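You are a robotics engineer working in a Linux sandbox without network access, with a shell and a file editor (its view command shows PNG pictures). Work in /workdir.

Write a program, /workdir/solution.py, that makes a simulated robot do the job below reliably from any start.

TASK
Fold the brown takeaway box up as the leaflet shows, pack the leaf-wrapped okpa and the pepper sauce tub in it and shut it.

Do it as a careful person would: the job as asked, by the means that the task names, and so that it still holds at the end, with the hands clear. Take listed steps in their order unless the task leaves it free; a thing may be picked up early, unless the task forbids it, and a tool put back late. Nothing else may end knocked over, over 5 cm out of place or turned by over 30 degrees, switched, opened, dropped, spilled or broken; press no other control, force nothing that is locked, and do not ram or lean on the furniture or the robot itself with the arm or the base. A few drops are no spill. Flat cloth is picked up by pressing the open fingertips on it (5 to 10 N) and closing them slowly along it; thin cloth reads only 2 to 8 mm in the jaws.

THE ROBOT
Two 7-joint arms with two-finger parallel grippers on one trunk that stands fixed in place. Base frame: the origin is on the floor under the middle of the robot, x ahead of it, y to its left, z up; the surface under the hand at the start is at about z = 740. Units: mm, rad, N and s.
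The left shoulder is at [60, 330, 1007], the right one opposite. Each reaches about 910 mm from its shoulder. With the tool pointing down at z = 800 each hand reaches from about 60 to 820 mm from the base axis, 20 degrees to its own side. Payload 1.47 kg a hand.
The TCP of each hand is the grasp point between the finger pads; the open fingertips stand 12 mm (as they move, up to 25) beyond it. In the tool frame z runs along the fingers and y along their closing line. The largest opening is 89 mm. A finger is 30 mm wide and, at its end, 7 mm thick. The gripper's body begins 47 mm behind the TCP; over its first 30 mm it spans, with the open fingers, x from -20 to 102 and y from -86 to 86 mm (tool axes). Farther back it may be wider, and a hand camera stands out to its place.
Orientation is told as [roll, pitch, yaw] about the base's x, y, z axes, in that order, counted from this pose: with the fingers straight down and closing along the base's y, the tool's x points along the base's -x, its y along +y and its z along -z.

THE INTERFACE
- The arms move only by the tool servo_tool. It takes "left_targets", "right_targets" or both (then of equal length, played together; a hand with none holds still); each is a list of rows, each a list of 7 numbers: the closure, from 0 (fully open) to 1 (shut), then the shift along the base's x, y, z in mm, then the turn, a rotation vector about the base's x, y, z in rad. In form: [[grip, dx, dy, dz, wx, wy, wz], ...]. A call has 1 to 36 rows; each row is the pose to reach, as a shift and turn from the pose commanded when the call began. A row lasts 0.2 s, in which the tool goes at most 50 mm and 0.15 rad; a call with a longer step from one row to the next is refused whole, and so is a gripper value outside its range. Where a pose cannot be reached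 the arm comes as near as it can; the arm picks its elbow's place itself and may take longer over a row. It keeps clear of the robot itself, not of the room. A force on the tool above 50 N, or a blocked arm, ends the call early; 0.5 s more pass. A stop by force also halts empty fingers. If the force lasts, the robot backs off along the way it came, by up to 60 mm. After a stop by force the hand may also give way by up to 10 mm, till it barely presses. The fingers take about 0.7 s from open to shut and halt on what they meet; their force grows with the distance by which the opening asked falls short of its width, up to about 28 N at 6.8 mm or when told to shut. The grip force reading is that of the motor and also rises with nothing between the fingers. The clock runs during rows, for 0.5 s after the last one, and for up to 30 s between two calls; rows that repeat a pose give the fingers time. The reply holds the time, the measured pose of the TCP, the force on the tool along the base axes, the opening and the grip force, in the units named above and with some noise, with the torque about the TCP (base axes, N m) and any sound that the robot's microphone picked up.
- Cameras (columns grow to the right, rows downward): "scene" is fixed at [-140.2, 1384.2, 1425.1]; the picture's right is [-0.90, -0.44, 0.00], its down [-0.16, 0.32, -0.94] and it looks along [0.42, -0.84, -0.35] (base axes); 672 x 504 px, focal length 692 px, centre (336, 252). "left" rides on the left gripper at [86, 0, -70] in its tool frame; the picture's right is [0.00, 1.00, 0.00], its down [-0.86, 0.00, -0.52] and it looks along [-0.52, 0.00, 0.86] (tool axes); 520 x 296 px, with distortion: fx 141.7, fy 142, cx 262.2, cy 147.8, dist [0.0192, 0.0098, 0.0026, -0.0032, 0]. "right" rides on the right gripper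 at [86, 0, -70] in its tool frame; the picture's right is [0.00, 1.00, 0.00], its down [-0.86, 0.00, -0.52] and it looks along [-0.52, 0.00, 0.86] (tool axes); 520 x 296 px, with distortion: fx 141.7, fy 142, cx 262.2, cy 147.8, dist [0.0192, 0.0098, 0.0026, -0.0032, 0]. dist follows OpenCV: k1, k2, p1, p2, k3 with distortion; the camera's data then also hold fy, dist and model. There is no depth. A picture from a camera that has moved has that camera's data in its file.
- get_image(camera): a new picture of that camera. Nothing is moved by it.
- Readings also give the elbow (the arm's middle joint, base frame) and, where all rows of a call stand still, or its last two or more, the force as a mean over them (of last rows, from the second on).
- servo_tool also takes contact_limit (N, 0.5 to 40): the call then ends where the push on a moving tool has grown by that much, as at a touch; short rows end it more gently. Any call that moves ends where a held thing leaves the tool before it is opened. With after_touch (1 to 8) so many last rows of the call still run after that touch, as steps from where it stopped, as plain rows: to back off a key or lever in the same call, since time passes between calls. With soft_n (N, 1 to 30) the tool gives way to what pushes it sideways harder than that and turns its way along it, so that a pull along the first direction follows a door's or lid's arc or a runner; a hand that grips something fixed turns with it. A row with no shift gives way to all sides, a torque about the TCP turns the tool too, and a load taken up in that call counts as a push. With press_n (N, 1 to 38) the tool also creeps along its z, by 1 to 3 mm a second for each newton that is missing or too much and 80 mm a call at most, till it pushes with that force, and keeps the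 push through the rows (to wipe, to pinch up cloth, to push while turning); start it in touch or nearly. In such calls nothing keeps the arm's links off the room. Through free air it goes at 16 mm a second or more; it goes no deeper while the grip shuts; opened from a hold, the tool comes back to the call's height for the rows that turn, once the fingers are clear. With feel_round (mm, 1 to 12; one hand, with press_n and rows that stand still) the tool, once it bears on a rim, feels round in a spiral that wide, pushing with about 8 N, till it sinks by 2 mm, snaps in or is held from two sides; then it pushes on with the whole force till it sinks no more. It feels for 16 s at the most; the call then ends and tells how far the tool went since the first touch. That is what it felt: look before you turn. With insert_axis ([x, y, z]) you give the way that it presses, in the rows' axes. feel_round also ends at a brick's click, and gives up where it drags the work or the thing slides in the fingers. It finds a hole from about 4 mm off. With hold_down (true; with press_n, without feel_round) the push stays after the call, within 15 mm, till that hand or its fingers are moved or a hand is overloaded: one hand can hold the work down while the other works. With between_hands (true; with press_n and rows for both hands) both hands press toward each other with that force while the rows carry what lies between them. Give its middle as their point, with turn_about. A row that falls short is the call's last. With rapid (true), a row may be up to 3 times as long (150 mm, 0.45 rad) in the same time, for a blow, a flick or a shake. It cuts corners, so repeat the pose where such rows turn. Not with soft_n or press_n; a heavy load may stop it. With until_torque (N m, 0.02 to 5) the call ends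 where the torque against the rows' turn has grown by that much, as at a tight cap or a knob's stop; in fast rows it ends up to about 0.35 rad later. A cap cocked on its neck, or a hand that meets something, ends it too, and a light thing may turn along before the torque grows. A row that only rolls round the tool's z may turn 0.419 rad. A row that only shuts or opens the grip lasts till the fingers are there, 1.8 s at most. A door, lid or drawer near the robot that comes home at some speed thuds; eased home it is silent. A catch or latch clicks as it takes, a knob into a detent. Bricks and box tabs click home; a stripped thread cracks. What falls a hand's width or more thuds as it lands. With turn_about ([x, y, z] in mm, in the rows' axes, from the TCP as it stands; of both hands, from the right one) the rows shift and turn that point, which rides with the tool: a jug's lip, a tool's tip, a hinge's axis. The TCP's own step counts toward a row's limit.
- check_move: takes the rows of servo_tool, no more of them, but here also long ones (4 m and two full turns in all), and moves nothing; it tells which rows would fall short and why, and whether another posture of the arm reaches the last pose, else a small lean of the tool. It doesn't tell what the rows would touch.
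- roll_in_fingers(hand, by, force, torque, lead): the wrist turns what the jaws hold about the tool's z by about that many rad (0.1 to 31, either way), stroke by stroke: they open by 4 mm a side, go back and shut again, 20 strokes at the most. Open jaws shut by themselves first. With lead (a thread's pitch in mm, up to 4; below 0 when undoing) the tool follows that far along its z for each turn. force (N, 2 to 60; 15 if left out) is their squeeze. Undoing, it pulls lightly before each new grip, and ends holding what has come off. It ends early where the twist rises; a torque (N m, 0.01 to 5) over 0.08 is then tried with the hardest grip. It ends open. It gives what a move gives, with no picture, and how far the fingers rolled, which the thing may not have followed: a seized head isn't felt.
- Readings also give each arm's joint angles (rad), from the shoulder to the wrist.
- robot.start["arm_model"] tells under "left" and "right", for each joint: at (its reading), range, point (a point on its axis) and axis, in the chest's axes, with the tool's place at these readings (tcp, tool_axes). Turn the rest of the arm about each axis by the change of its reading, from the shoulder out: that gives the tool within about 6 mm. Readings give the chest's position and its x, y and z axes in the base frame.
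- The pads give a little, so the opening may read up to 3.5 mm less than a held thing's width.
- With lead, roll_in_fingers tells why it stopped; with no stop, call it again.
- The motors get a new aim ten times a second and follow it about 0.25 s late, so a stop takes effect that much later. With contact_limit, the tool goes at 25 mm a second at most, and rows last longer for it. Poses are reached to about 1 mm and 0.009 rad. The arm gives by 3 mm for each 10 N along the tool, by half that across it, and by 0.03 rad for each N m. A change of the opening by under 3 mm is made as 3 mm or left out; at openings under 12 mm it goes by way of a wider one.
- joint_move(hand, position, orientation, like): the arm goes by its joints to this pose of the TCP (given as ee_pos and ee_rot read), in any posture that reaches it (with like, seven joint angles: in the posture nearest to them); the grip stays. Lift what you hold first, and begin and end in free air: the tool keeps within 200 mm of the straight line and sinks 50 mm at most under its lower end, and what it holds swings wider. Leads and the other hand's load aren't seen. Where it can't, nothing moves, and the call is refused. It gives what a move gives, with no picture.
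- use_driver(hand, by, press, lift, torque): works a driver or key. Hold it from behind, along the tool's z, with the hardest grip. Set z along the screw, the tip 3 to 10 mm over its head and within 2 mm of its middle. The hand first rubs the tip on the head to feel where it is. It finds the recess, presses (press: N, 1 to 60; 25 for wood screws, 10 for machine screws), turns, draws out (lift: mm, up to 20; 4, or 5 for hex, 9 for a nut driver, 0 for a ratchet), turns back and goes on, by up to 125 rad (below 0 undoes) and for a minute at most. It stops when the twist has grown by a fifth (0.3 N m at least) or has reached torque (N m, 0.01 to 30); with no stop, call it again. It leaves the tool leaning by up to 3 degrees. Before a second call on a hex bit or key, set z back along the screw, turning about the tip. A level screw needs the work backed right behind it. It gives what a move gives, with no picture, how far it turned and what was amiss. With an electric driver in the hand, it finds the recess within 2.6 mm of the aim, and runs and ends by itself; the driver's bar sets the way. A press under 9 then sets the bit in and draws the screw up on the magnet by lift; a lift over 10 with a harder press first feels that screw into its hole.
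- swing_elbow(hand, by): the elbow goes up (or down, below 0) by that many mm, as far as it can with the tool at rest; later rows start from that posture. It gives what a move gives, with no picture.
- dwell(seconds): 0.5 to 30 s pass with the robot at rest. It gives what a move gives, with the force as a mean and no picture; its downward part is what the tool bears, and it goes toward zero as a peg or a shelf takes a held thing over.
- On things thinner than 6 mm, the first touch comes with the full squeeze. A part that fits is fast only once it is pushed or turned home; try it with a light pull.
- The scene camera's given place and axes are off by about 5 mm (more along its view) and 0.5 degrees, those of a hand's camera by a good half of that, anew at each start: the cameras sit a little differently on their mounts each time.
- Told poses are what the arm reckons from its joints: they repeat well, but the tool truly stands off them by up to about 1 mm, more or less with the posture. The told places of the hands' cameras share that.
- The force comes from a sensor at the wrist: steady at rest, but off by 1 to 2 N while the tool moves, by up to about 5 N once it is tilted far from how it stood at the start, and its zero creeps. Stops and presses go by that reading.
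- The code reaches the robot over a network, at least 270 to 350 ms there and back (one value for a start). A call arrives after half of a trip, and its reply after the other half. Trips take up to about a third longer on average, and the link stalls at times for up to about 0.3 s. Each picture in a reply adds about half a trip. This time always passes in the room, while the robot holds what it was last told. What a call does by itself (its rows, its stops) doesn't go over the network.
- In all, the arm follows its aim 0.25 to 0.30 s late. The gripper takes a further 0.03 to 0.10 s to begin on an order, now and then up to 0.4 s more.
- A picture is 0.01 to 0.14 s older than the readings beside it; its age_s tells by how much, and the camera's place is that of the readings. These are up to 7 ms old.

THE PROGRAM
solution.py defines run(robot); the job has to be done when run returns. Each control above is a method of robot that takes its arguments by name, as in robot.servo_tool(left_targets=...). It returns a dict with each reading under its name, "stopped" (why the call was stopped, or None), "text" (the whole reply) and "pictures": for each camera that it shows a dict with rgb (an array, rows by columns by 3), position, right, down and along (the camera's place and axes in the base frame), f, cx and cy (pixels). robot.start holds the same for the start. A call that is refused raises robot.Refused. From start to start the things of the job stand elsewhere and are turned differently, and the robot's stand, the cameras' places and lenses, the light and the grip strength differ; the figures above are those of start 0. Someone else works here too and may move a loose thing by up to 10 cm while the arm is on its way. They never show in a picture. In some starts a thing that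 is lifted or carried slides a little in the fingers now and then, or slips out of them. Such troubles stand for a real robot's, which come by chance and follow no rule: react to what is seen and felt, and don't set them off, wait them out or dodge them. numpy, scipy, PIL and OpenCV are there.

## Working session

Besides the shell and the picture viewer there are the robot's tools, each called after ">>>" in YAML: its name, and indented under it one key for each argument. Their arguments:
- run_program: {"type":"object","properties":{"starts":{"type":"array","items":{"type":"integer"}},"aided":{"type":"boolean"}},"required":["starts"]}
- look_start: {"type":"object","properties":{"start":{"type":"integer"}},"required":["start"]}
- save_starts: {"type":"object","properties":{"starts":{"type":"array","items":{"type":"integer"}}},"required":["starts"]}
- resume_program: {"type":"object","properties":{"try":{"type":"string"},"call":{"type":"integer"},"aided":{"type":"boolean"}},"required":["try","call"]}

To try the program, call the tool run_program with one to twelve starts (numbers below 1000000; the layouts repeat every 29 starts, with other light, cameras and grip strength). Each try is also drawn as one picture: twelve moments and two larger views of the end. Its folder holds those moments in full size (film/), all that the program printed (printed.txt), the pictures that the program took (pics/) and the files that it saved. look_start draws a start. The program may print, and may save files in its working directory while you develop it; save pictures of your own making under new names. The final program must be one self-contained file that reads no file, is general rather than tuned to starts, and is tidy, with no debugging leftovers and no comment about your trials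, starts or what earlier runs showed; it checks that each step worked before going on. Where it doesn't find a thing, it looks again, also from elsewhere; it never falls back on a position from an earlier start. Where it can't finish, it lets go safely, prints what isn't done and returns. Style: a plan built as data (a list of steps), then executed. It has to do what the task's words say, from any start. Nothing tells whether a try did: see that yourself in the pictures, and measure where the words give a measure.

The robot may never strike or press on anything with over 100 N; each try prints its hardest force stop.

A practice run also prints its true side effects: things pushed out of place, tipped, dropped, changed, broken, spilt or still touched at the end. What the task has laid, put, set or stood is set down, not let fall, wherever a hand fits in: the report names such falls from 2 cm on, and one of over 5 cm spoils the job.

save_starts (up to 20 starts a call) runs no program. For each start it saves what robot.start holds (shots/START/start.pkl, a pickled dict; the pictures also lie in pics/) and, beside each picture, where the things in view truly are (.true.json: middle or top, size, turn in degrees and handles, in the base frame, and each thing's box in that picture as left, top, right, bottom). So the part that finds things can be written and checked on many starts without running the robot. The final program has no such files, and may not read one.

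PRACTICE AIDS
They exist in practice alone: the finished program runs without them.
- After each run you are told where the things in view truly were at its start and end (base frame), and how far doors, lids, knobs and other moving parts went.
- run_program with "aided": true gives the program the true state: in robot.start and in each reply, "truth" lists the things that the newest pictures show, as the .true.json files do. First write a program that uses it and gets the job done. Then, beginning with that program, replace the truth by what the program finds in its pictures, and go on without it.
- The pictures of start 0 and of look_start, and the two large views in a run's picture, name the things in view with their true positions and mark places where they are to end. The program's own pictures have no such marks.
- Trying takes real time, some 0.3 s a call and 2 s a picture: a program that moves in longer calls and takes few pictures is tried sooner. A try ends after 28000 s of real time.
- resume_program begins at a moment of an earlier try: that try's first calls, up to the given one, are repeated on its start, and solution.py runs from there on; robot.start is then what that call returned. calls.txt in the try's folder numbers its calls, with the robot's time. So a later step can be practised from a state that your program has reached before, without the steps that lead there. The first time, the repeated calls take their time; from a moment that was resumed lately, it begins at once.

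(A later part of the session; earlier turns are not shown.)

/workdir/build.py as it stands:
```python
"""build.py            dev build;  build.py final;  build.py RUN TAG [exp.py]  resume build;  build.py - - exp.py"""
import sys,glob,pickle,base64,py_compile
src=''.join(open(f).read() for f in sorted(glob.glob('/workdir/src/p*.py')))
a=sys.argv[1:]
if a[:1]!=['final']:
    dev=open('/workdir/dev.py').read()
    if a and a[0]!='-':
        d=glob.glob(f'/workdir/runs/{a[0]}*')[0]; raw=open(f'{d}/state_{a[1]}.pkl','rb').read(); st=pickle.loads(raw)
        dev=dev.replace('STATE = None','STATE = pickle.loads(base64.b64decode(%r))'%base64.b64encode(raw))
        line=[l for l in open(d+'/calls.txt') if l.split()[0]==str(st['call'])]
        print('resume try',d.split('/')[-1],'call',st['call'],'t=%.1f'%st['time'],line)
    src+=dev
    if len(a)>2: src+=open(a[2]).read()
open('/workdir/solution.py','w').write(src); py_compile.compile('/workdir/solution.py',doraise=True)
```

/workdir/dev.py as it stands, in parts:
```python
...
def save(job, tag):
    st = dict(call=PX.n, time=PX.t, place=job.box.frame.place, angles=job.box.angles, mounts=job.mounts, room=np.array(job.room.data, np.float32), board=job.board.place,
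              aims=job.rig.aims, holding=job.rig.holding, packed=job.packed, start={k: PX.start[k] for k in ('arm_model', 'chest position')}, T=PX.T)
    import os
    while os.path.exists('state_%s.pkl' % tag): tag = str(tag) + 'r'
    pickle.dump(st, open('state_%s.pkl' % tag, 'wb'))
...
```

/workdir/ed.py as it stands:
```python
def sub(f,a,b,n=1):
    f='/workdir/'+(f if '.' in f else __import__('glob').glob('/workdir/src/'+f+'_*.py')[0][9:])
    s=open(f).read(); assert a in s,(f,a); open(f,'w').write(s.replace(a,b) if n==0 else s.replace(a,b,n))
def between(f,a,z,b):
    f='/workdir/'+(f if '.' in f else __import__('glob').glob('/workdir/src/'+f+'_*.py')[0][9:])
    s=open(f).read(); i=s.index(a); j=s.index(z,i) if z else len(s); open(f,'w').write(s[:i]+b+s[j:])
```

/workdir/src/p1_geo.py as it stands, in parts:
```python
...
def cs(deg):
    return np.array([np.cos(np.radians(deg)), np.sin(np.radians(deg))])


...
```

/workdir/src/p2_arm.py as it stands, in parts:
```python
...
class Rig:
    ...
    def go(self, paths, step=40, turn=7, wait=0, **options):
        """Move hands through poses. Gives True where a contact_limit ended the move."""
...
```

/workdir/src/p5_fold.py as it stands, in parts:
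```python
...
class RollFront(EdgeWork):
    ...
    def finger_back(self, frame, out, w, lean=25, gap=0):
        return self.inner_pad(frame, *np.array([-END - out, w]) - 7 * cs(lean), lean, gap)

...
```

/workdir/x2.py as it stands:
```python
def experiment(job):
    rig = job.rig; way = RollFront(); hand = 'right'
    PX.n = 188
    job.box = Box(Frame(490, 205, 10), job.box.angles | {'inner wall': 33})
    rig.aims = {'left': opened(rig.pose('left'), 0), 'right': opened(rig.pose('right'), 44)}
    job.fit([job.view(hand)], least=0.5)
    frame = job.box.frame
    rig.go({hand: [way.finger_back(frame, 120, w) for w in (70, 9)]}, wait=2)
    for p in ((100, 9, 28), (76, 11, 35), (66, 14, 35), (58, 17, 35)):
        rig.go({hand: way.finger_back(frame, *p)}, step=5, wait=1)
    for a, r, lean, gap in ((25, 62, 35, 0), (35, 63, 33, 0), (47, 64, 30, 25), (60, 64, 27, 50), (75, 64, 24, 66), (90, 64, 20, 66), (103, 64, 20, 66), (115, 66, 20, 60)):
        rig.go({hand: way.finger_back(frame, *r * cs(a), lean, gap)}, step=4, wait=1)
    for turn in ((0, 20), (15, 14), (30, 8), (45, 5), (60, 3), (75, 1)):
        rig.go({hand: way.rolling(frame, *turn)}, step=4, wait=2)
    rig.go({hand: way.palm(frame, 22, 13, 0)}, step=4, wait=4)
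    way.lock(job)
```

>>> resume_program:
  try: "064_start16"
  call: 188
  aided: true

```text
start 16: the program ran to its end; ended at 547 s after 31 calls; force stops 0; side effects: order box is still touched; order box inner is still touched; picture: runs/065_start16/film.png
truly, at the start (base frame, mm): brown takeaway box middle [406.0, 77.0, 741.0], turned -5.0 degrees; leaf-wrapped okpa middle [502.0, -212.0, 765.0], turned -78.0 degrees; brown takeaway box inside top [406.0, 79.0, 743.0], turned -5.0 degrees; pepper sauce tub middle [416.0, -226.0, 764.0], turned -81.0 degrees; brown takeaway box back wall middle [415.0, 178.0, 741.0], turned to -0.0 degrees (shut 90.0, open 0.0); brown takeaway box right back ear middle [531.0, 167.0, 741.0], turned to 0.0 degrees (shut 90.0, open 0.0); brown takeaway box right side middle [522.0, 67.0, 741.0], turned to 0.0 degrees (shut 90.0, open 0.0); brown takeaway box lid middle [424.0, 274.0, 741.0], turned to 0.0 degrees (shut 90.0, open 0.0); brown takeaway box right lid wing middle [530.0, 268.0, 741.0], turned to 0.0 degrees (shut 90.0, open 0.0); brown takeaway box left back ear middle [299.0, 188.0, 741.0], turned to 0.0 degrees (shut 90.0, open 0.0); brown takeaway box left side middle [290.0, 87.0, 741.0], turned to 0.0 degrees (shut 90.0, open 0.0); brown takeaway box front wall middle [397.0, -24.0, 741.0], turned to -0.0 degrees (shut 90.0, open 0.0); brown takeaway box left lid wing middle [318.0, 287.0, 741.0], turned to 0.0 degrees (shut 90.0, open 0.0); brown takeaway box right front ear middle [513.0, -35.0, 741.0], turned to -0.0 degrees (shut 90.0, open 0.0); brown takeaway box lid flap middle [432.0, 366.0, 741.0], turned to 0.0 degrees (shut 90.0, open 0.0); brown takeaway box wall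 top middle [394.0, -53.0, 741.0], turned to -0.0 degrees (shut 90.0, open 0.0)
truly, at the end (base frame, mm): brown takeaway box middle [492.0, 203.0, 741.0], turned -80.0 degrees; leaf-wrapped okpa middle [502.0, -212.0, 765.0], turned -78.0 degrees; brown takeaway box inside top [494.0, 203.0, 743.0], turned -80.0 degrees; pepper sauce tub middle [416.0, -226.0, 764.0], turned -81.0 degrees; brown takeaway box inner wall middle [418.0, 189.0, 814.0], turned to 57.1 degrees (shut 90.0, open 0.0); brown takeaway box wall top middle [402.0, 186.0, 793.0], turned to 2.1 degrees (shut 90.0, open 0.0); brown takeaway box back wall middle [592.0, 221.0, 742.0], turned to 0.3 degrees (shut 90.0, open 0.0); brown takeaway box left back ear middle [553.0, 281.0, 768.0], turned to 87.9 degrees (shut 90.0, open 0.0); brown takeaway box right back ear middle [577.0, 151.0, 770.0], turned to 88.6 degrees (shut 90.0, open 0.0); brown takeaway box front wall middle [410.0, 188.0, 766.0], turned to 73.6 degrees (shut 90.0, open 0.0); brown takeaway box right front ear middle [431.0, 125.0, 770.0], turned to 87.1 degrees (shut 90.0, open 0.0); brown takeaway box left side middle [475.0, 295.0, 767.0], turned to 85.6 degrees (shut 90.0, open 0.0); brown takeaway box right side middle [510.0, 110.0, 766.0], turned to 83.1 degrees (shut 90.0, open 0.0); brown takeaway box left front ear middle [409.0, 253.0, 769.0], turned to 89.7 degrees (shut 90.0, open 0.0); brown takeaway box lid middle [687.0, 239.0, 742.0], turned to -0.3 degrees (shut 90.0, open 0.0); brown takeaway box right lid wing middle [710.0, 135.0, 742.0], turned to 0.1 degrees (shut 90.0, open 0.0)
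truly, parts that move: brown takeaway box back wall turns from 90 (shut) to 0 (open) degrees: -0 at the start, -0.5 to 0.3 on the way, 0.3 at the end; brown takeaway box right back ear turns from 90 (shut) to 0 (open) degrees: 0 at the start, -12.8 to 151.1 on the way, 88.6 at the end; brown takeaway box right side turns from 90 (shut) to 0 (open) degrees: 0 at the start, 0 to 140.8 on the way, 83.1 at the end; brown takeaway box lid turns from 90 (shut) to 0 (open) degrees: 0 at the start, -0.3 to 0.2 on the way, -0.3 at the end; brown takeaway box right lid wing turns from 90 (shut) to 0 (open) degrees: 0 at the start, 0 to 0.1 on the way, 0.1 at the end; brown takeaway box left back ear turns from 90 (shut) to 0 (open) degrees: 0 at the start, -24.4 to 149.2 on the way, 87.9 at the end; brown takeaway box left side turns from 90 (shut) to 0 (open) degrees: 0 at the start, 0 to 144.9 on the way, 85.6 at the end; brown takeaway box front wall turns from 90 (shut) to 0 (open) degrees: -0 at the start, -0.2 to 90.7 on the way, 73.6 at the end
t=547 {'FW': 74, 'IW': 57, 'LBE': 88, 'LFE': 90, 'LS': 86, 'RBE': 89, 'RFE': 87, 'RS': 83, 'WT': 2}
```

```bash
cd /workdir && ./P 065_start16 0 999 100
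```

```text
   fit r err 0.1,-1.0,-0.2 share 0.93 doubt 0.7 
190 s r:-203,-0,5.3 g0 IW=35 LBE=88 LFE=90 LS=86 RBE=89 RFE=87 RS=84 box=493,204,10,t0 OK=-63,-411,2
191 s r:-182,1,5.3 g0
192 s r:-158,0,6.2 g0 FW=3 IW=43 WT=3
193 s r:-150,1,9.8 g0 F-3,-1,-0 FW=6 IW=47
194 s r:-144,1,12.6 g0 F-6,-1,1 FW=9 IW=59 WT=8
195 s r:-140,1,21.6 g0 F-3,0,-1 FW=17 IW=57
196 s r:-135,1,31.6 g0 F-3,1,-1 FW=28 IW=52
197 s r:-138,0,36.6 g25 F-2,-0,0 FW=38 IW=50
198 s r:-137,1,41.6 g50 F-2,-1,2 FW=50 WT=6
199 s r:-130,0,46.5 g66 F-2,-1,2 FW=63 IW=48
200 s r:-114,0,51.1 g66 F-2,-0,3 FW=73 IW=50
201 s r:-99,0,50.8 g67 F-1,-0,3 FW=82
202 s r:-83,0,48.9 g62 F-1,0,3 FW=88 IW=52 RFE=89
203 s r:-59,1,45.3 g50 F-4,-1,3 FW=91 IW=61 LFE=92 RFE=91 WT=10
204 s r:-59,1,42.8 g48 G3.5 F-5,-2,7 IW=68
205 s r:-60,1,39.1 g45 G5.7 F-5,-2,10 ARMS11 IW=76 LFE=94
206 s r:-63,2,34.8 g41 G8.8 F-5,-3,12 ARMS12 IW=83
207 s r:-68,3,28.6 g35 F-7,-2,12 IW=73 WT=6
208 s r:-69,3,27.6 g34 F-4,-0,13 WT=8
209 s r:-69,3,27.4 g34 F-1,-4,10 IW=76
210 s r:-72,11,45.5 g34 F0,8,16 IW=81 LFE=90
211 P r:-72,16,39.8 g30 F-3,8,35 IW=86 WT=12
212 P r:-71,15,39.8 g30 F-3,8,35
213 P r:-71,15,39.8 g30 F-4,8,37
214 P r:-71,15,39.7 g30 F-4,6,36
215 P r:-71,15,39.6 g30 F-4,6,36
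216 P r:-71,15,39.6 g30 F-5,4,35 LFE=92
217 P r:-71,14,39.6 g30 F-4,6,37
218 s r:-71,13,39.7 g30 F-3,19,32
219 s r:-66,-3,85.8 g30 FW=74 IW=57 LFE=90 RFE=87 WT=2
   FAILED the tabs do not click home
File "solution.py", line 1708, in run File "solution.py", line 1730, in experiment File "solution.py
== end call 219 t=547
```

```bash
cd /workdir && ls runs/065_start16 runs/065_start16/film; ls runs/065_start16/pics | tail -8; cat mont.py
```

```text
runs/065_start16:
calls.txt
film
film.png
log.txt
pics
printed.txt
solution.py
state_end.pkl

runs/065_start16/film:
00_0s.png
01_26s.png
02_51s.png
03_75s.png
04_97s.png
05_132s.png
06_179s.png
07_230s.png
08_288s.png
09_359s.png
10_447s.png
11_547s.png
231_right.json
231_right.png
import sys
from PIL import Image, ImageDraw
def mont(files,out,cols,scale=1.0,labels=None):
    ims=[Image.open(f).convert('RGB') if isinstance(f,str) else f for f in files]
    ims=[i.resize((int(i.width*scale),int(i.height*scale)),Image.LANCZOS) for i in ims]
    w=max(i.width for i in ims);h=max(i.height for i in ims)
    rows=(len(ims)+cols-1)//cols
    M=Image.new('RGB',(w*cols,h*rows))
    for k,i in enumerate(ims):
        M.paste(i,((k%cols)*w,(k//cols)*h))
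        if labels: ImageDraw.Draw(M).text(((k%cols)*w+3,(k//cols)*h+3),str(labels[k]),fill=(255,255,0))
    M.save(out)
```

```bash
cd /workdir && python3 -c "
from PIL import Image
i=Image.open('runs/065_start16/film.png'); print(i.size)
w,h=i.size
i.crop((0,int(h*0.55),w,h)).resize((1200,int(1200*h*0.45/w))).save('v.png')"
```

```text
(1280, 1000)
```

View /workdir/v.png

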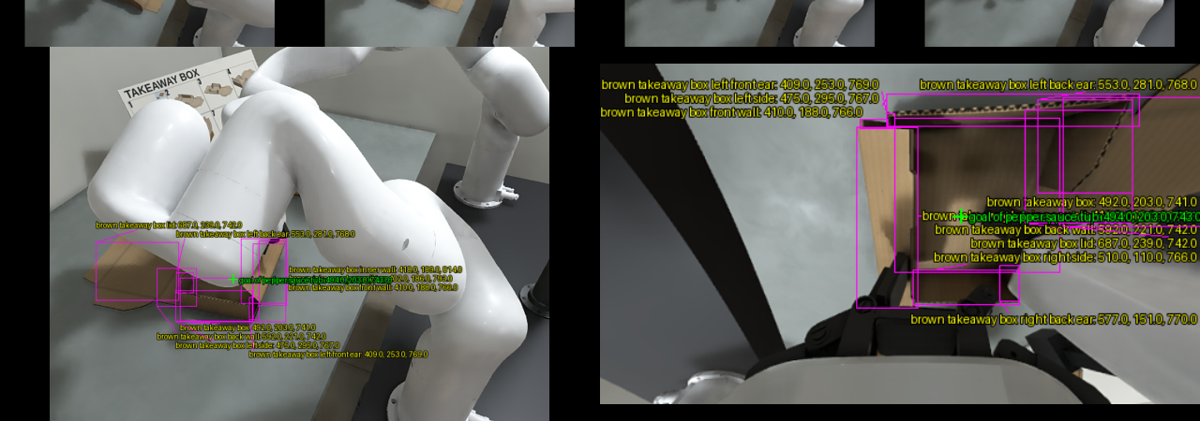

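```bash
cd /workdir && python3 - <<'E'
from ed import *
between('x2.py',"    for p in ((100, 9, 28)","    for turn in","""    for a, r, lean, gap in ((5, 100, 28, 0), (9, 86, 35, 0), (17, 80, 35, 0), (28, 77, 35, 0), (40, 75, 35, 0), (52, 74, 32, 25), (65, 74, 28, 50), (80, 74, 24, 66), (95, 74, 20, 66), (111, 73, 20, 66), (124, 73, 20, 64)):
        rig.go({hand: way.finger_back(frame, *r * cs(a), lean, gap)}, step=4, wait=1)
""")
E
python3 build.py 064_start16 3 x2.py
```

```text
resume try 064_start16 call 159 t=391.5 ['159 391.8 s get_image\n']
```

>>> resume_program:
  try: "064_start16"
  call: 188
  aided: true

```text
start 16: the program ran to its end; ended at 552 s after 31 calls; force stops 0; side effects: order box is still touched; picture: runs/066_start16/film.png
truly, at the start (base frame, mm): brown takeaway box middle [406.0, 77.0, 741.0], turned -5.0 degrees; leaf-wrapped okpa middle [502.0, -212.0, 765.0], turned -78.0 degrees; brown takeaway box inside top [406.0, 79.0, 743.0], turned -5.0 degrees; pepper sauce tub middle [416.0, -226.0, 764.0], turned -81.0 degrees; brown takeaway box back wall middle [415.0, 178.0, 741.0], turned to -0.0 degrees (shut 90.0, open 0.0); brown takeaway box right back ear middle [531.0, 167.0, 741.0], turned to 0.0 degrees (shut 90.0, open 0.0); brown takeaway box right side middle [522.0, 67.0, 741.0], turned to 0.0 degrees (shut 90.0, open 0.0); brown takeaway box lid middle [424.0, 274.0, 741.0], turned to 0.0 degrees (shut 90.0, open 0.0); brown takeaway box right lid wing middle [530.0, 268.0, 741.0], turned to 0.0 degrees (shut 90.0, open 0.0); brown takeaway box left back ear middle [299.0, 188.0, 741.0], turned to 0.0 degrees (shut 90.0, open 0.0); brown takeaway box left side middle [290.0, 87.0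, 741.0], turned to 0.0 degrees (shut 90.0, open 0.0); brown takeaway box front wall middle [397.0, -24.0, 741.0], turned to -0.0 degrees (shut 90.0, open 0.0); brown takeaway box left lid wing middle [318.0, 287.0, 741.0], turned to 0.0 degrees (shut 90.0, open 0.0); brown takeaway box right front ear middle [513.0, -35.0, 741.0], turned to -0.0 degrees (shut 90.0, open 0.0); brown takeaway box lid flap middle [432.0, 366.0, 741.0], turned to 0.0 degrees (shut 90.0, open 0.0); brown takeaway box wall top middle [394.0, -53.0, 741.0], turned to -0.0 degrees (shut 90.0, open 0.0)
truly, at the end (base frame, mm): brown takeaway box middle [492.0, 203.0, 741.0], turned -80.0 degrees; brown takeaway box inside top [494.0, 203.0, 743.0], turned -80.0 degrees; brown takeaway box back wall middle [592.0, 221.0, 742.0], turned to 0.3 degrees (shut 90.0, open 0.0); brown takeaway box left back ear middle [554.0, 281.0, 768.0], turned to 87.9 degrees (shut 90.0, open 0.0); brown takeaway box right back ear middle [577.0, 151.0, 770.0], turned to 88.6 degrees (shut 90.0, open 0.0); brown takeaway box inner wall middle [389.0, 184.0, 810.0], turned to 51.3 degrees (shut 90.0, open 0.0); brown takeaway box wall top middle [385.0, 183.0, 784.0], turned to 1.5 degrees (shut 90.0, open 0.0); brown takeaway box left side middle [475.0, 295.0, 767.0], turned to 85.6 degrees (shut 90.0, open 0.0); brown takeaway box right side middle [509.0, 110.0, 766.0], turned to 83.1 degrees (shut 90.0, open 0.0); brown takeaway box front wall middle [402.0, 186.0, 761.0], turned to 51.9 degrees (shut 90.0, open 0.0); brown takeaway box left front ear middle [409.0, 253.0, 769.0], turned to 89.7 degrees (shut 90.0, open 0.0); brown takeaway box right front ear middle [431.0, 125.0, 770.0], turned to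 87.1 degrees (shut 90.0, open 0.0); brown takeaway box lid middle [687.0, 239.0, 742.0], turned to -0.4 degrees (shut 90.0, open 0.0); brown takeaway box right lid wing middle [710.0, 135.0, 742.0], turned to 0.1 degrees (shut 90.0, open 0.0); brown takeaway box left lid wing middle [671.0, 344.0, 742.0], turned to 0.2 degrees (shut 90.0, open 0.0); brown takeaway box lid flap middle [778.0, 255.0, 742.0], turned to 0.0 degrees (shut 90.0, open 0.0)
truly, parts that move: brown takeaway box back wall turns from 90 (shut) to 0 (open) degrees: -0 at the start, -0 to 0.3 on the way, 0.3 at the end; brown takeaway box right back ear turns from 90 (shut) to 0 (open) degrees: 0 at the start, 0 to 88.7 on the way, 88.6 at the end; brown takeaway box right side turns from 90 (shut) to 0 (open) degrees: 0 at the start, 0 to 83.6 on the way, 83.1 at the end; brown takeaway box lid turns from 90 (shut) to 0 (open) degrees: 0 at the start, -0.4 to 0 on the way, -0.4 at the end; brown takeaway box right lid wing turns from 90 (shut) to 0 (open) degrees: 0 at the start, 0 to 0.1 on the way, 0.1 at the end; brown takeaway box left back ear turns from 90 (shut) to 0 (open) degrees: 0 at the start, 0 to 88 on the way, 87.9 at the end; brown takeaway box left side turns from 90 (shut) to 0 (open) degrees: 0 at the start, 0 to 86.4 on the way, 85.6 at the end; brown takeaway box front wall turns from 90 (shut) to 0 (open) degrees: -0 at the start, -0 to 90.6 on the way, 51.9 at the end
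t=552 {'FW': 52, 'IW': 51, 'LBE': 88, 'LFE': 90, 'LS': 86, 'RBE': 89, 'RFE': 87, 'RS': 83}
```

```bash
cd /workdir && ./P 066_start16 191 999 100
```

```text
191 s r:-182,0,5.3 g0
192 s r:-167,1,9.3 g0 FW=2 IW=38 WT=2
193 s r:-159,0,19.6 g0 FW=6 IW=46 WT=4
194 s r:-150,-0,31.9 g0 FW=14 IW=49 WT=6
195 s r:-139,0,44.4 g0 F-2,-2,-0 FW=23 IW=54
196 s r:-139,0,47.9 g24 F-2,-1,0 FW=33 IW=56 WT=8
197 s r:-135,-0,52.6 g50 F-2,-2,1 FW=43 IW=59
198 s r:-127,0,57.3 g67 F-2,1,2 FW=53
199 s r:-107,0,60.9 g67 F-2,0,1 FW=64 IW=61
200 s r:-88,0,56.0 g68 F-1,-1,3 FW=71 IW=66 WT=10
201 s r:-72,-0,49.6 g67 F-1,-1,4 FW=77 IW=69
202 s r:-58,0,47.8 g50 G3.0 F-3,-1,5 FW=90 RFE=91
203 s r:-58,1,44.6 g48 G5.7 F-4,-3,10 IW=72
204 s r:-60,2,39.2 g45 G5.9 F-4,-2,9 ARMS11 IW=76 LFE=93
205 s r:-63,2,34.8 g41 G8.3 F-5,-3,12 ARMS11 IW=84
206 s r:-68,3,28.4 g35 F-8,-2,11 IW=73 WT=6
207 s r:-69,4,27.5 g34 F-4,-1,12 IW=75 WT=8
208 s r:-69,3,27.3 g34 F-1,-4,8 LFE=91
209 s r:-71,11,45.5 g34 F-0,8,16 IW=81
210 P r:-71,15,39.7 g30 F-4,7,37 IW=87 WT=10
211 P r:-71,15,39.5 g30 F-3,5,36
212 P r:-71,14,39.4 g30 F-3,8,35
213 P r:-71,14,39.4 g30 F-4,5,36
214 P r:-71,15,39.4 g30 F-4,4,36 box=492,203,10,t0
215 P r:-71,15,39.4 g30 F-6,3,35
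216 P r:-71,14,39.4 g30 F-5,5,37
217 s r:-71,13,39.9 g30 F-2,19,31
218 s r:-67,-3,74.8 g30 FW=82 IW=54 RFE=88 WT=2 LEFT
219 s r:-66,7,110.2 g30 FW=52 IW=51 WT=0
   FAILED the tabs do not click home
File "solution.py", line 1708, in run File "solution.py", line 1728, in experiment File "solution.py
== end call 219 t=552
```

```bash
cd /workdir && wc -l src/*.py && cat src/p5_fold.py
```

```text
  192 src/p1_geo.py
  222 src/p2_arm.py
  218 src/p3_vis.py
  113 src/p3b_things.py
  230 src/p4_job.py
  309 src/p5_fold.py
  219 src/p6_lid.py
   97 src/p7_plan.py
 1600 total
# ---------------------------------------------------------------- ways to work on the box
# Each class is one way of doing a step. poses(frame) gives the pairs of poses that have to be
# free for it with the box at that place, and run(job) does it.

class Pinch:
    """A hand that pinches a side wall at u, leaning by pitch, while the tray is tipped by tilt."""

    def __init__(self, hand, side, yaw, tilt=0, pitch=0, u=0):
        self.hand, self.side, self.yaw, self.tilt, self.pitch, self.u = hand, side, yaw, tilt, pitch, u

    def pose(self, frame, height=16, gap=0, slope=88):
        s, (out, up) = SIGN[self.side], cs(slope) * height
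        point = [END, 0, CARD / 2] + rot(Y, self.tilt) @ [self.u - END, s * (SIDE + out), up]
        return frame.pose(*point, self.yaw, (self.pitch, s * (90 - slope)), gap)

    def take(self, job, height=16):
        rig, hand, name = job.rig, self.hand, f'{self.side} side'
        job.travel(hand, drawn_back(self.pose(job.box.frame, height, 44), 110))
        job.look(hand)
        astride = self.pose(job.box.frame, height, 44, min(job.box.angles[name] + 4, 88))
        rig.go({hand: [drawn_back(astride, 55), astride]}, step=20, wait=1)
        rig.holding.add(hand)
        rig.go({hand: [self.pose(job.box.frame, height, gap) for gap in (30, 20, 10, 0)]}, wait=4)
        if not 1 < rig.pose(hand)[6] < 9:
            raise Failed('the side wall is not in the fingers')
        job.box = job.box.with_angles({name: max(87, job.box.angles[name])})

    def release(self, job):
        job.rig.grip(self.hand, 24)
        job.rig.withdraw(self.hand)


def slide_box(job, goal):
    """Take the box by a side wall and slide it to the goal, round whatever is in the way."""
    start = job.box.frame
    change = start.change_to(goal)
    paths = []
    for via in product((0, -60, 60), (0, 60, 120, -60), (0, -0.5, 0.5)):
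        middle = start.place + change / 2 + np.multiply(via, [1, 1, change[2]])
        places = np.r_[np.linspace(start.place, middle, 6), np.linspace(middle, start.place + change, 6)[1:]]
        paths.append([Frame(*place) for place in places])
    pinches = [Pinch(hand, side, yaw, job.box.angles['base']) for hand, side, yaw in product(HANDS, HANDS, (180, 0))
               if job.box.angles[f'{side} side'] > 60]

    def clearance(choice, floor):
        path, pinch = choice
        gaps = [job.room.query(Box(frame, job.box.angles).placed())[0].min() for frame in path]
        least = min(ROOMY, min(gaps) + max(0, ROOMY - min(gaps[0], gaps[-1])))
        if least <= floor:
            return least
        return min(least, job.clearance([{pinch.hand: pinch.pose(frame, gap=44)} for frame in path], floor))

    path, pinch = best_of(product(paths, pinches), clearance)
    job.make_room(pinch.hand, [pinch.pose(frame) for frame in path])
    pinch.take(job)
    path[0] = job.box.frame
    job.rig.go({pinch.hand: [pinch.pose(frame, 17.5) for frame in path]}, step=15, turn=4, wait=2)
    job.box = Box(goal, job.box.angles)
    pinch.release(job)
    job.look(pinch.hand)


def best_of(choices, clearance):
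    """The first choice with plenty of room, or else the one with most."""
    best, most = None, -ROOMY
    for choice in choices:
        room = clearance(choice, most)
        if room > most:
            best, most = choice, room
        if most >= ROOMY:
            break
    if best is None:
        raise Failed('there is no room to work')
    return best


class EdgeWork:
    """One hand lifts a flat flap by its edge while the other holds the box down."""

    def __init__(self, hand, yaw, crease, outward, length, hold):
        self.hand, self.holder, self.yaw, self.length, self.hold = hand, OTHER[hand], yaw, length, hold
        self.crease, self.outward = np.array(crease, float), np.array(outward, float)

    def holding(self, frame, w=CARD):
        u, v, yaw, lean = self.hold
        return resting_on(frame.pose(u, v, 0, yaw, lean), w)

    def pad(self, frame, out, w, lean=5, gap=44):
        """The pose with the outer pad's lower edge this far out from the crease, and this high."""
        back, up = gap / 2 * cs(lean)
        return frame.pose(*self.crease + self.outward * (out - back), w + up, self.yaw, self.outward * lean, gap)

    def hover(self, frame):
        return self.pad(frame, self.length + 6, 100)

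    def take_hold(self, job):
        job.travel(self.hand, self.hover(job.box.frame))
        job.travel(self.holder, self.holding(job.box.frame, 110))
        job.look(self.hand, self.holder)
        job.rig.hold_down(self.holder, self.holding(job.box.frame), 30)
        job.look(self.hand)

    def touch_table(self, job):
        """Bring the pad down beside the flap's edge. Gives the height at which it grazes the table."""
        rig, frame, out = job.rig, job.box.frame, self.length + 6
        rig.go({self.hand: [self.pad(frame, out, 25), self.pad(frame, out, 5)]}, wait=2)
        unloaded, w = rig.force(self.hand), 0.5
        while w > -3.5:
            rig.go({self.hand: self.pad(frame, out, w)}, step=2, wait=2)
            if (rig.force(self.hand) - unloaded)[2] > 1.3:
                break
            w -= 0.8
        return w, unloaded

    def catch(self, job, push, angles):
        """Press the pad against the edge and raise it by friction. Gives whether it came along."""
        rig, frame = job.rig, job.box.frame
        outward = frame.axes @ np.r_[self.outward, 0]
        w, unloaded = self.touch_table(job)
        rows = [self.pad(frame, 6 + self.length * cs(angle)[0], w + (self.length - 3) * cs(angle)[1])
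                for angle in [0] * 12 + list(angles)]
        rig.go({self.hand: rows}, wait=1, press_n=push, insert_axis=(-outward).tolist())
        return np.linalg.norm(rig.force(self.hand) - unloaded) > 2

    def back_off(self, job):
        job.rig.go({self.hand: shifted(job.rig.aims[self.hand], job.box.frame.axes @ np.r_[self.outward * 24, 0])},
                   step=10, wait=3)
        job.rig.settle(self.hand)


class FoldFlap(EdgeWork):
    """Lift a flap, fold it well beyond upright and let it spring back."""

    def __init__(self, name, hand, yaw, u, hold):
        crease, outward = PANELS[name][1:3]
        length, self.overfold = {'side': (WALL, 151), 'wing': (WING, 162), 'flap': (FLAP, 128)}[name.split()[-1]]
        super().__init__(hand, yaw, (u, crease[1]), outward, length, hold)
        self.name = name

    def behind(self, frame, angle):
        """The pose with the pad on the flap's outer face."""
        out, up = (self.length - 10) * cs(angle) + CARD / 2 * cs(angle - 90)
        return self.pad(frame, out, CARD / 2 + up, np.interp(angle, [70, 120], [5, 28]))

    def poses(self, frame):
        mine = (self.behind(frame, self.overfold), self.pad(frame, self.length + 16, 0), self.hover(frame))
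        return [{self.hand: pose, self.holder: self.holding(frame)} for pose in mine] + [
            {self.hand: self.hover(frame), self.holder: self.holding(frame, 110)}]

    def raise_edge(self, job):
        """Each catch leaves the edge a little higher, till the pad can take it half way up."""
        for push, top in ((11, 28), (8, 50), (12, 28), (8, 50)):
            caught = self.catch(job, push, np.linspace(0, top, 7)[1:])
            self.back_off(job)
            if caught and top > 45:
                return
        raise Failed(f'the edge of the {self.name} does not come up')

    def run(self, job):
        rig, hand = job.rig, self.hand
        self.take_hold(job)
        frame, angle = job.box.frame, job.box.angles[self.name]
        if angle < 30:
            self.raise_edge(job)
            rig.go({hand: [self.pad(frame, self.length + 8, 4)] + [self.behind(frame, a) for a in (15, 30, 45)]}, step=10)
        else:
            rig.go({hand: [self.pad(frame, self.length + 6, 30), self.behind(frame, min(angle - 20, 60))]}, step=15)
        rig.go({hand: [self.behind(frame, a) for a in np.linspace(60, self.overfold, 12)]})
        rig.dwell(9)
        rig.go({hand: [self.behind(frame, a) for a in np.linspace(self.overfold, self.overfold / 2, 6)]})
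        rig.withdraw(hand)
        rig.withdraw(self.holder)
        ears = {ear: -10 for ear, (parent, *_) in PANELS.items() if parent == self.name}
        job.box = job.box.with_angles(ears | {self.name: 0.58 * self.overfold})
        job.inspect([self.name], 0.7 * self.crease[0])


def side_folds(job):
    """The ways to raise a side wall that is still down."""
    points = job.box.placed()
    raised = cKDTree(np.vstack([points[points[:, 2] > TABLE + 8], [0, 0, 0]]))
    stances = ((0, 0, 22), (0, 0, 10), (-40, -22, 8), (40, 22, 8))
    for (u, lengthwise, away), swap, yaw, holder_yaw, side in product(
            stances, (False, True), (180, 0), (180, 0, 90, -90), HANDS):
        hold = (u, -38 * SIGN[side], holder_yaw, (lengthwise, -away * SIGN[side]))
        way = FoldFlap(f'{side} side', OTHER[side] if swap else side, yaw, u, hold)
        pose = way.holding(job.box.frame)
        if job.box.angles[way.name] < 65 and gap_to(raised, hand_balls(tcp_of(pose), tool_axes(pose), 0)) > 3:
            yield way


class FoldEars:
    """Push both ears of a side wall round while the other hand pinches the opposite wall."""

    def __init__(self, side):
        self.hand, self.s = side, SIGN[side]
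        self.pinch = Pinch(OTHER[side], OTHER[side], 180)
        self.ears = {f'{side} front ear': -1, f'{side} back ear': 1}

    def behind(self, frame, end, angle, height=22, off=0):
        """The pose with a corner of the shut fingers on the ear's outer face."""
        out, up = cs(82)
        upward, inward, outward = np.array([0, self.s * out, up]), np.array([0, -self.s * up, out]), end * X
        along, across = 40 * cs(angle) + (CARD / 2 + off) * cs(angle - 90)
        corner = np.array([end * 73.2, self.s * SIDE, CARD / 2]) + height * upward + along * outward + across * inward
        return frame.pose(*corner + 15 * outward + np.interp(angle, [90, 91], [-12, 12]) * inward, 180, (0, self.s * 8))

    def poses(self, frame):
        return [{self.hand: self.behind(frame, end, angle, height, off), self.pinch.hand: self.pinch.pose(frame)}
                for end in (1, -1) for angle, height, off in ((0, 22, 28), (0, 90, 28), (95, 22, 0))]

    def run(self, job):
        rig, hand = job.rig, self.hand
        flat = {name: end for name, end in self.ears.items() if job.box.angles[name] < 65}
        job.travel(hand, self.behind(job.box.frame, next(iter(flat.values()), -1), 0, 110, 28))
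        self.pinch.take(job)
        job.look(hand)
        frame = job.box.frame
        for end in flat.values():
            rig.go({hand: [self.behind(frame, end, 0, height, 28) for height in (80, 22)]})
            rig.go({hand: [self.behind(frame, end, a) for a in (*range(0, 91, 10), *np.linspace(91, 160, 8))]}, step=8)
            rig.dwell(8)
            rig.go({hand: [self.behind(frame, end, a) for a in (140, 120, 100)] + [self.behind(frame, end, 100, 80)]})
        rig.withdraw(hand)
        self.pinch.release(job)
        job.box = job.box.with_angles(dict.fromkeys(flat, 87) | {f'{hand} side': 74})
        upright = Pinch(hand, hand, 180)
        upright.take(job)
        upright.release(job)
        job.inspect(flat)


class RollFront(EdgeWork):
    """Raise the front wall, roll its inner half over the ears and press the tabs into their slots."""

    def __init__(self):
        super().__init__('right', -90, (-END, 0), (-1, 0), 105.4, (35, 0, 90, (22, 0)))

    def inner_pad(self, frame, u, w, lean, gap):
        back, down = gap / 2 * cs(lean)
        return frame.pose(u - back, 0, w - down, self.yaw, (-lean, 0), gap)

    def finger_back(self, frame, out, w, lean=25, gap=0):
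        return self.inner_pad(frame, *np.array([-END - out, w]) - 7 * cs(lean), lean, gap)

    def rolling(self, frame, angle, lean):
        """The jaws astride the upright wall, with the inner wall turned down by this angle."""
        u, w = np.array([-68.8, 51.4]) + 34 * cs(-angle) + CARD / 2 * cs(90 - angle)
        return self.inner_pad(frame, u, w, lean, (u + 79) / cs(lean)[0])

    def palm(self, frame, w, gap, lean=53):
        return frame.pose(-78.6 + gap / 2, 5, w, self.yaw, (0, -lean), gap)

    def poses(self, frame):
        mine = (self.finger_back(frame, 125, 9), self.pad(frame, 80, 35, -15), self.rolling(frame, 15, 14),
                self.rolling(frame, 75, 1), self.palm(frame, 20, 14), self.hover(frame))
        return [{self.hand: pose, self.holder: self.holding(frame)} for pose in mine]

    def kink(self, job):
        """Bend the inner wall up. The pad pushes hard and slanting down, so that the other creases stay flat."""
        rig, hand, frame = job.rig, self.hand, job.box.frame
        if not self.catch(job, 11, (2, 4, 6)):
            raise Failed('the edge of the inner wall does not come up')
        for stage in ((98, 16, -2), (94, 24, -12), (88, 31, -15)):
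            rig.go({hand: self.pad(frame, *stage)}, step=1.5, turn=2, wait=1,
                   press_n=21, insert_axis=frame.axes[:, 0].tolist())
        rig.go({hand: [self.pad(frame, 76, 38, -12, 38), self.pad(frame, 66, 45, -5, 34)]}, step=3, turn=3, wait=2)
        rig.go({hand: [self.pad(frame, 95, 45), self.pad(frame, 115, 45), self.hover(frame)]}, wait=2)
        rig.settle(hand)
        job.box = job.box.with_angles({'inner wall': 33})
        job.look(hand)

    def roll(self, job):
        rig, hand, frame = job.rig, self.hand, job.box.frame
        rig.go({hand: [self.finger_back(frame, 125, w) for w in (70, 9)]}, wait=2)
        rig.go({hand: [self.finger_back(frame, *point) for point in (
            (96, 9), (91, 22), (82, 38), (65, 58), (44, 73), (21, 80, 20), (0, 83, 15, 20), (-14, 82, 15, 40),
            (-27, 77, 15, 47), (-38, 66, 18, 47))]}, step=5)
        for turn in ((0, 20), (15, 14), (30, 8), (45, 5), (60, 3), (75, 1)):
            rig.go({hand: self.rolling(frame, *turn)}, step=4, wait=2)
        rig.go({hand: self.palm(frame, 22, 13, 0)}, step=4, wait=4)

    def lock(self, job):
        """Lean over, press the wall's top with the palm and work the jaws till both tabs click."""
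        rig, hand, frame = job.rig, self.hand, job.box.frame
        rig.go({hand: [self.palm(frame, 26, 13, 25), self.palm(frame, 33, 13)]}, step=3, turn=4, wait=2)
        rig.heard = ''
        for gap in (9, 0, 15, 0, 15, 0, 15):
            rig.go({hand: opened(rig.aims[hand], gap)}, wait=10, press_n=36, hold_down=True, insert_axis=[0, 0, -1])
            if gap == 15 and rig.heard.count('click') >= 2:
                rig.dwell(6)
                break
        rig.go({hand: self.palm(frame, 40, 18)}, step=4, wait=3)
        rig.go({hand: [self.palm(frame, 55, 20, 25), self.palm(frame, 110, 20, 0)]}, step=10, wait=2)
        rig.settle(hand)
        if rig.heard.count('click') < 2:
            raise Failed('the tabs do not click home')

    def run(self, job):
        self.take_hold(job)
        if job.box.angles['front wall'] + job.box.angles['inner wall'] < 20:
            self.kink(job)
        self.roll(job)
        self.lock(job)
        job.rig.withdraw(self.holder)
        job.box = job.box.with_angles({'front wall': 89, 'wall top': 87, 'inner wall': 93, 'left side': 89, 'right side': 89})
        job.inspect()
```

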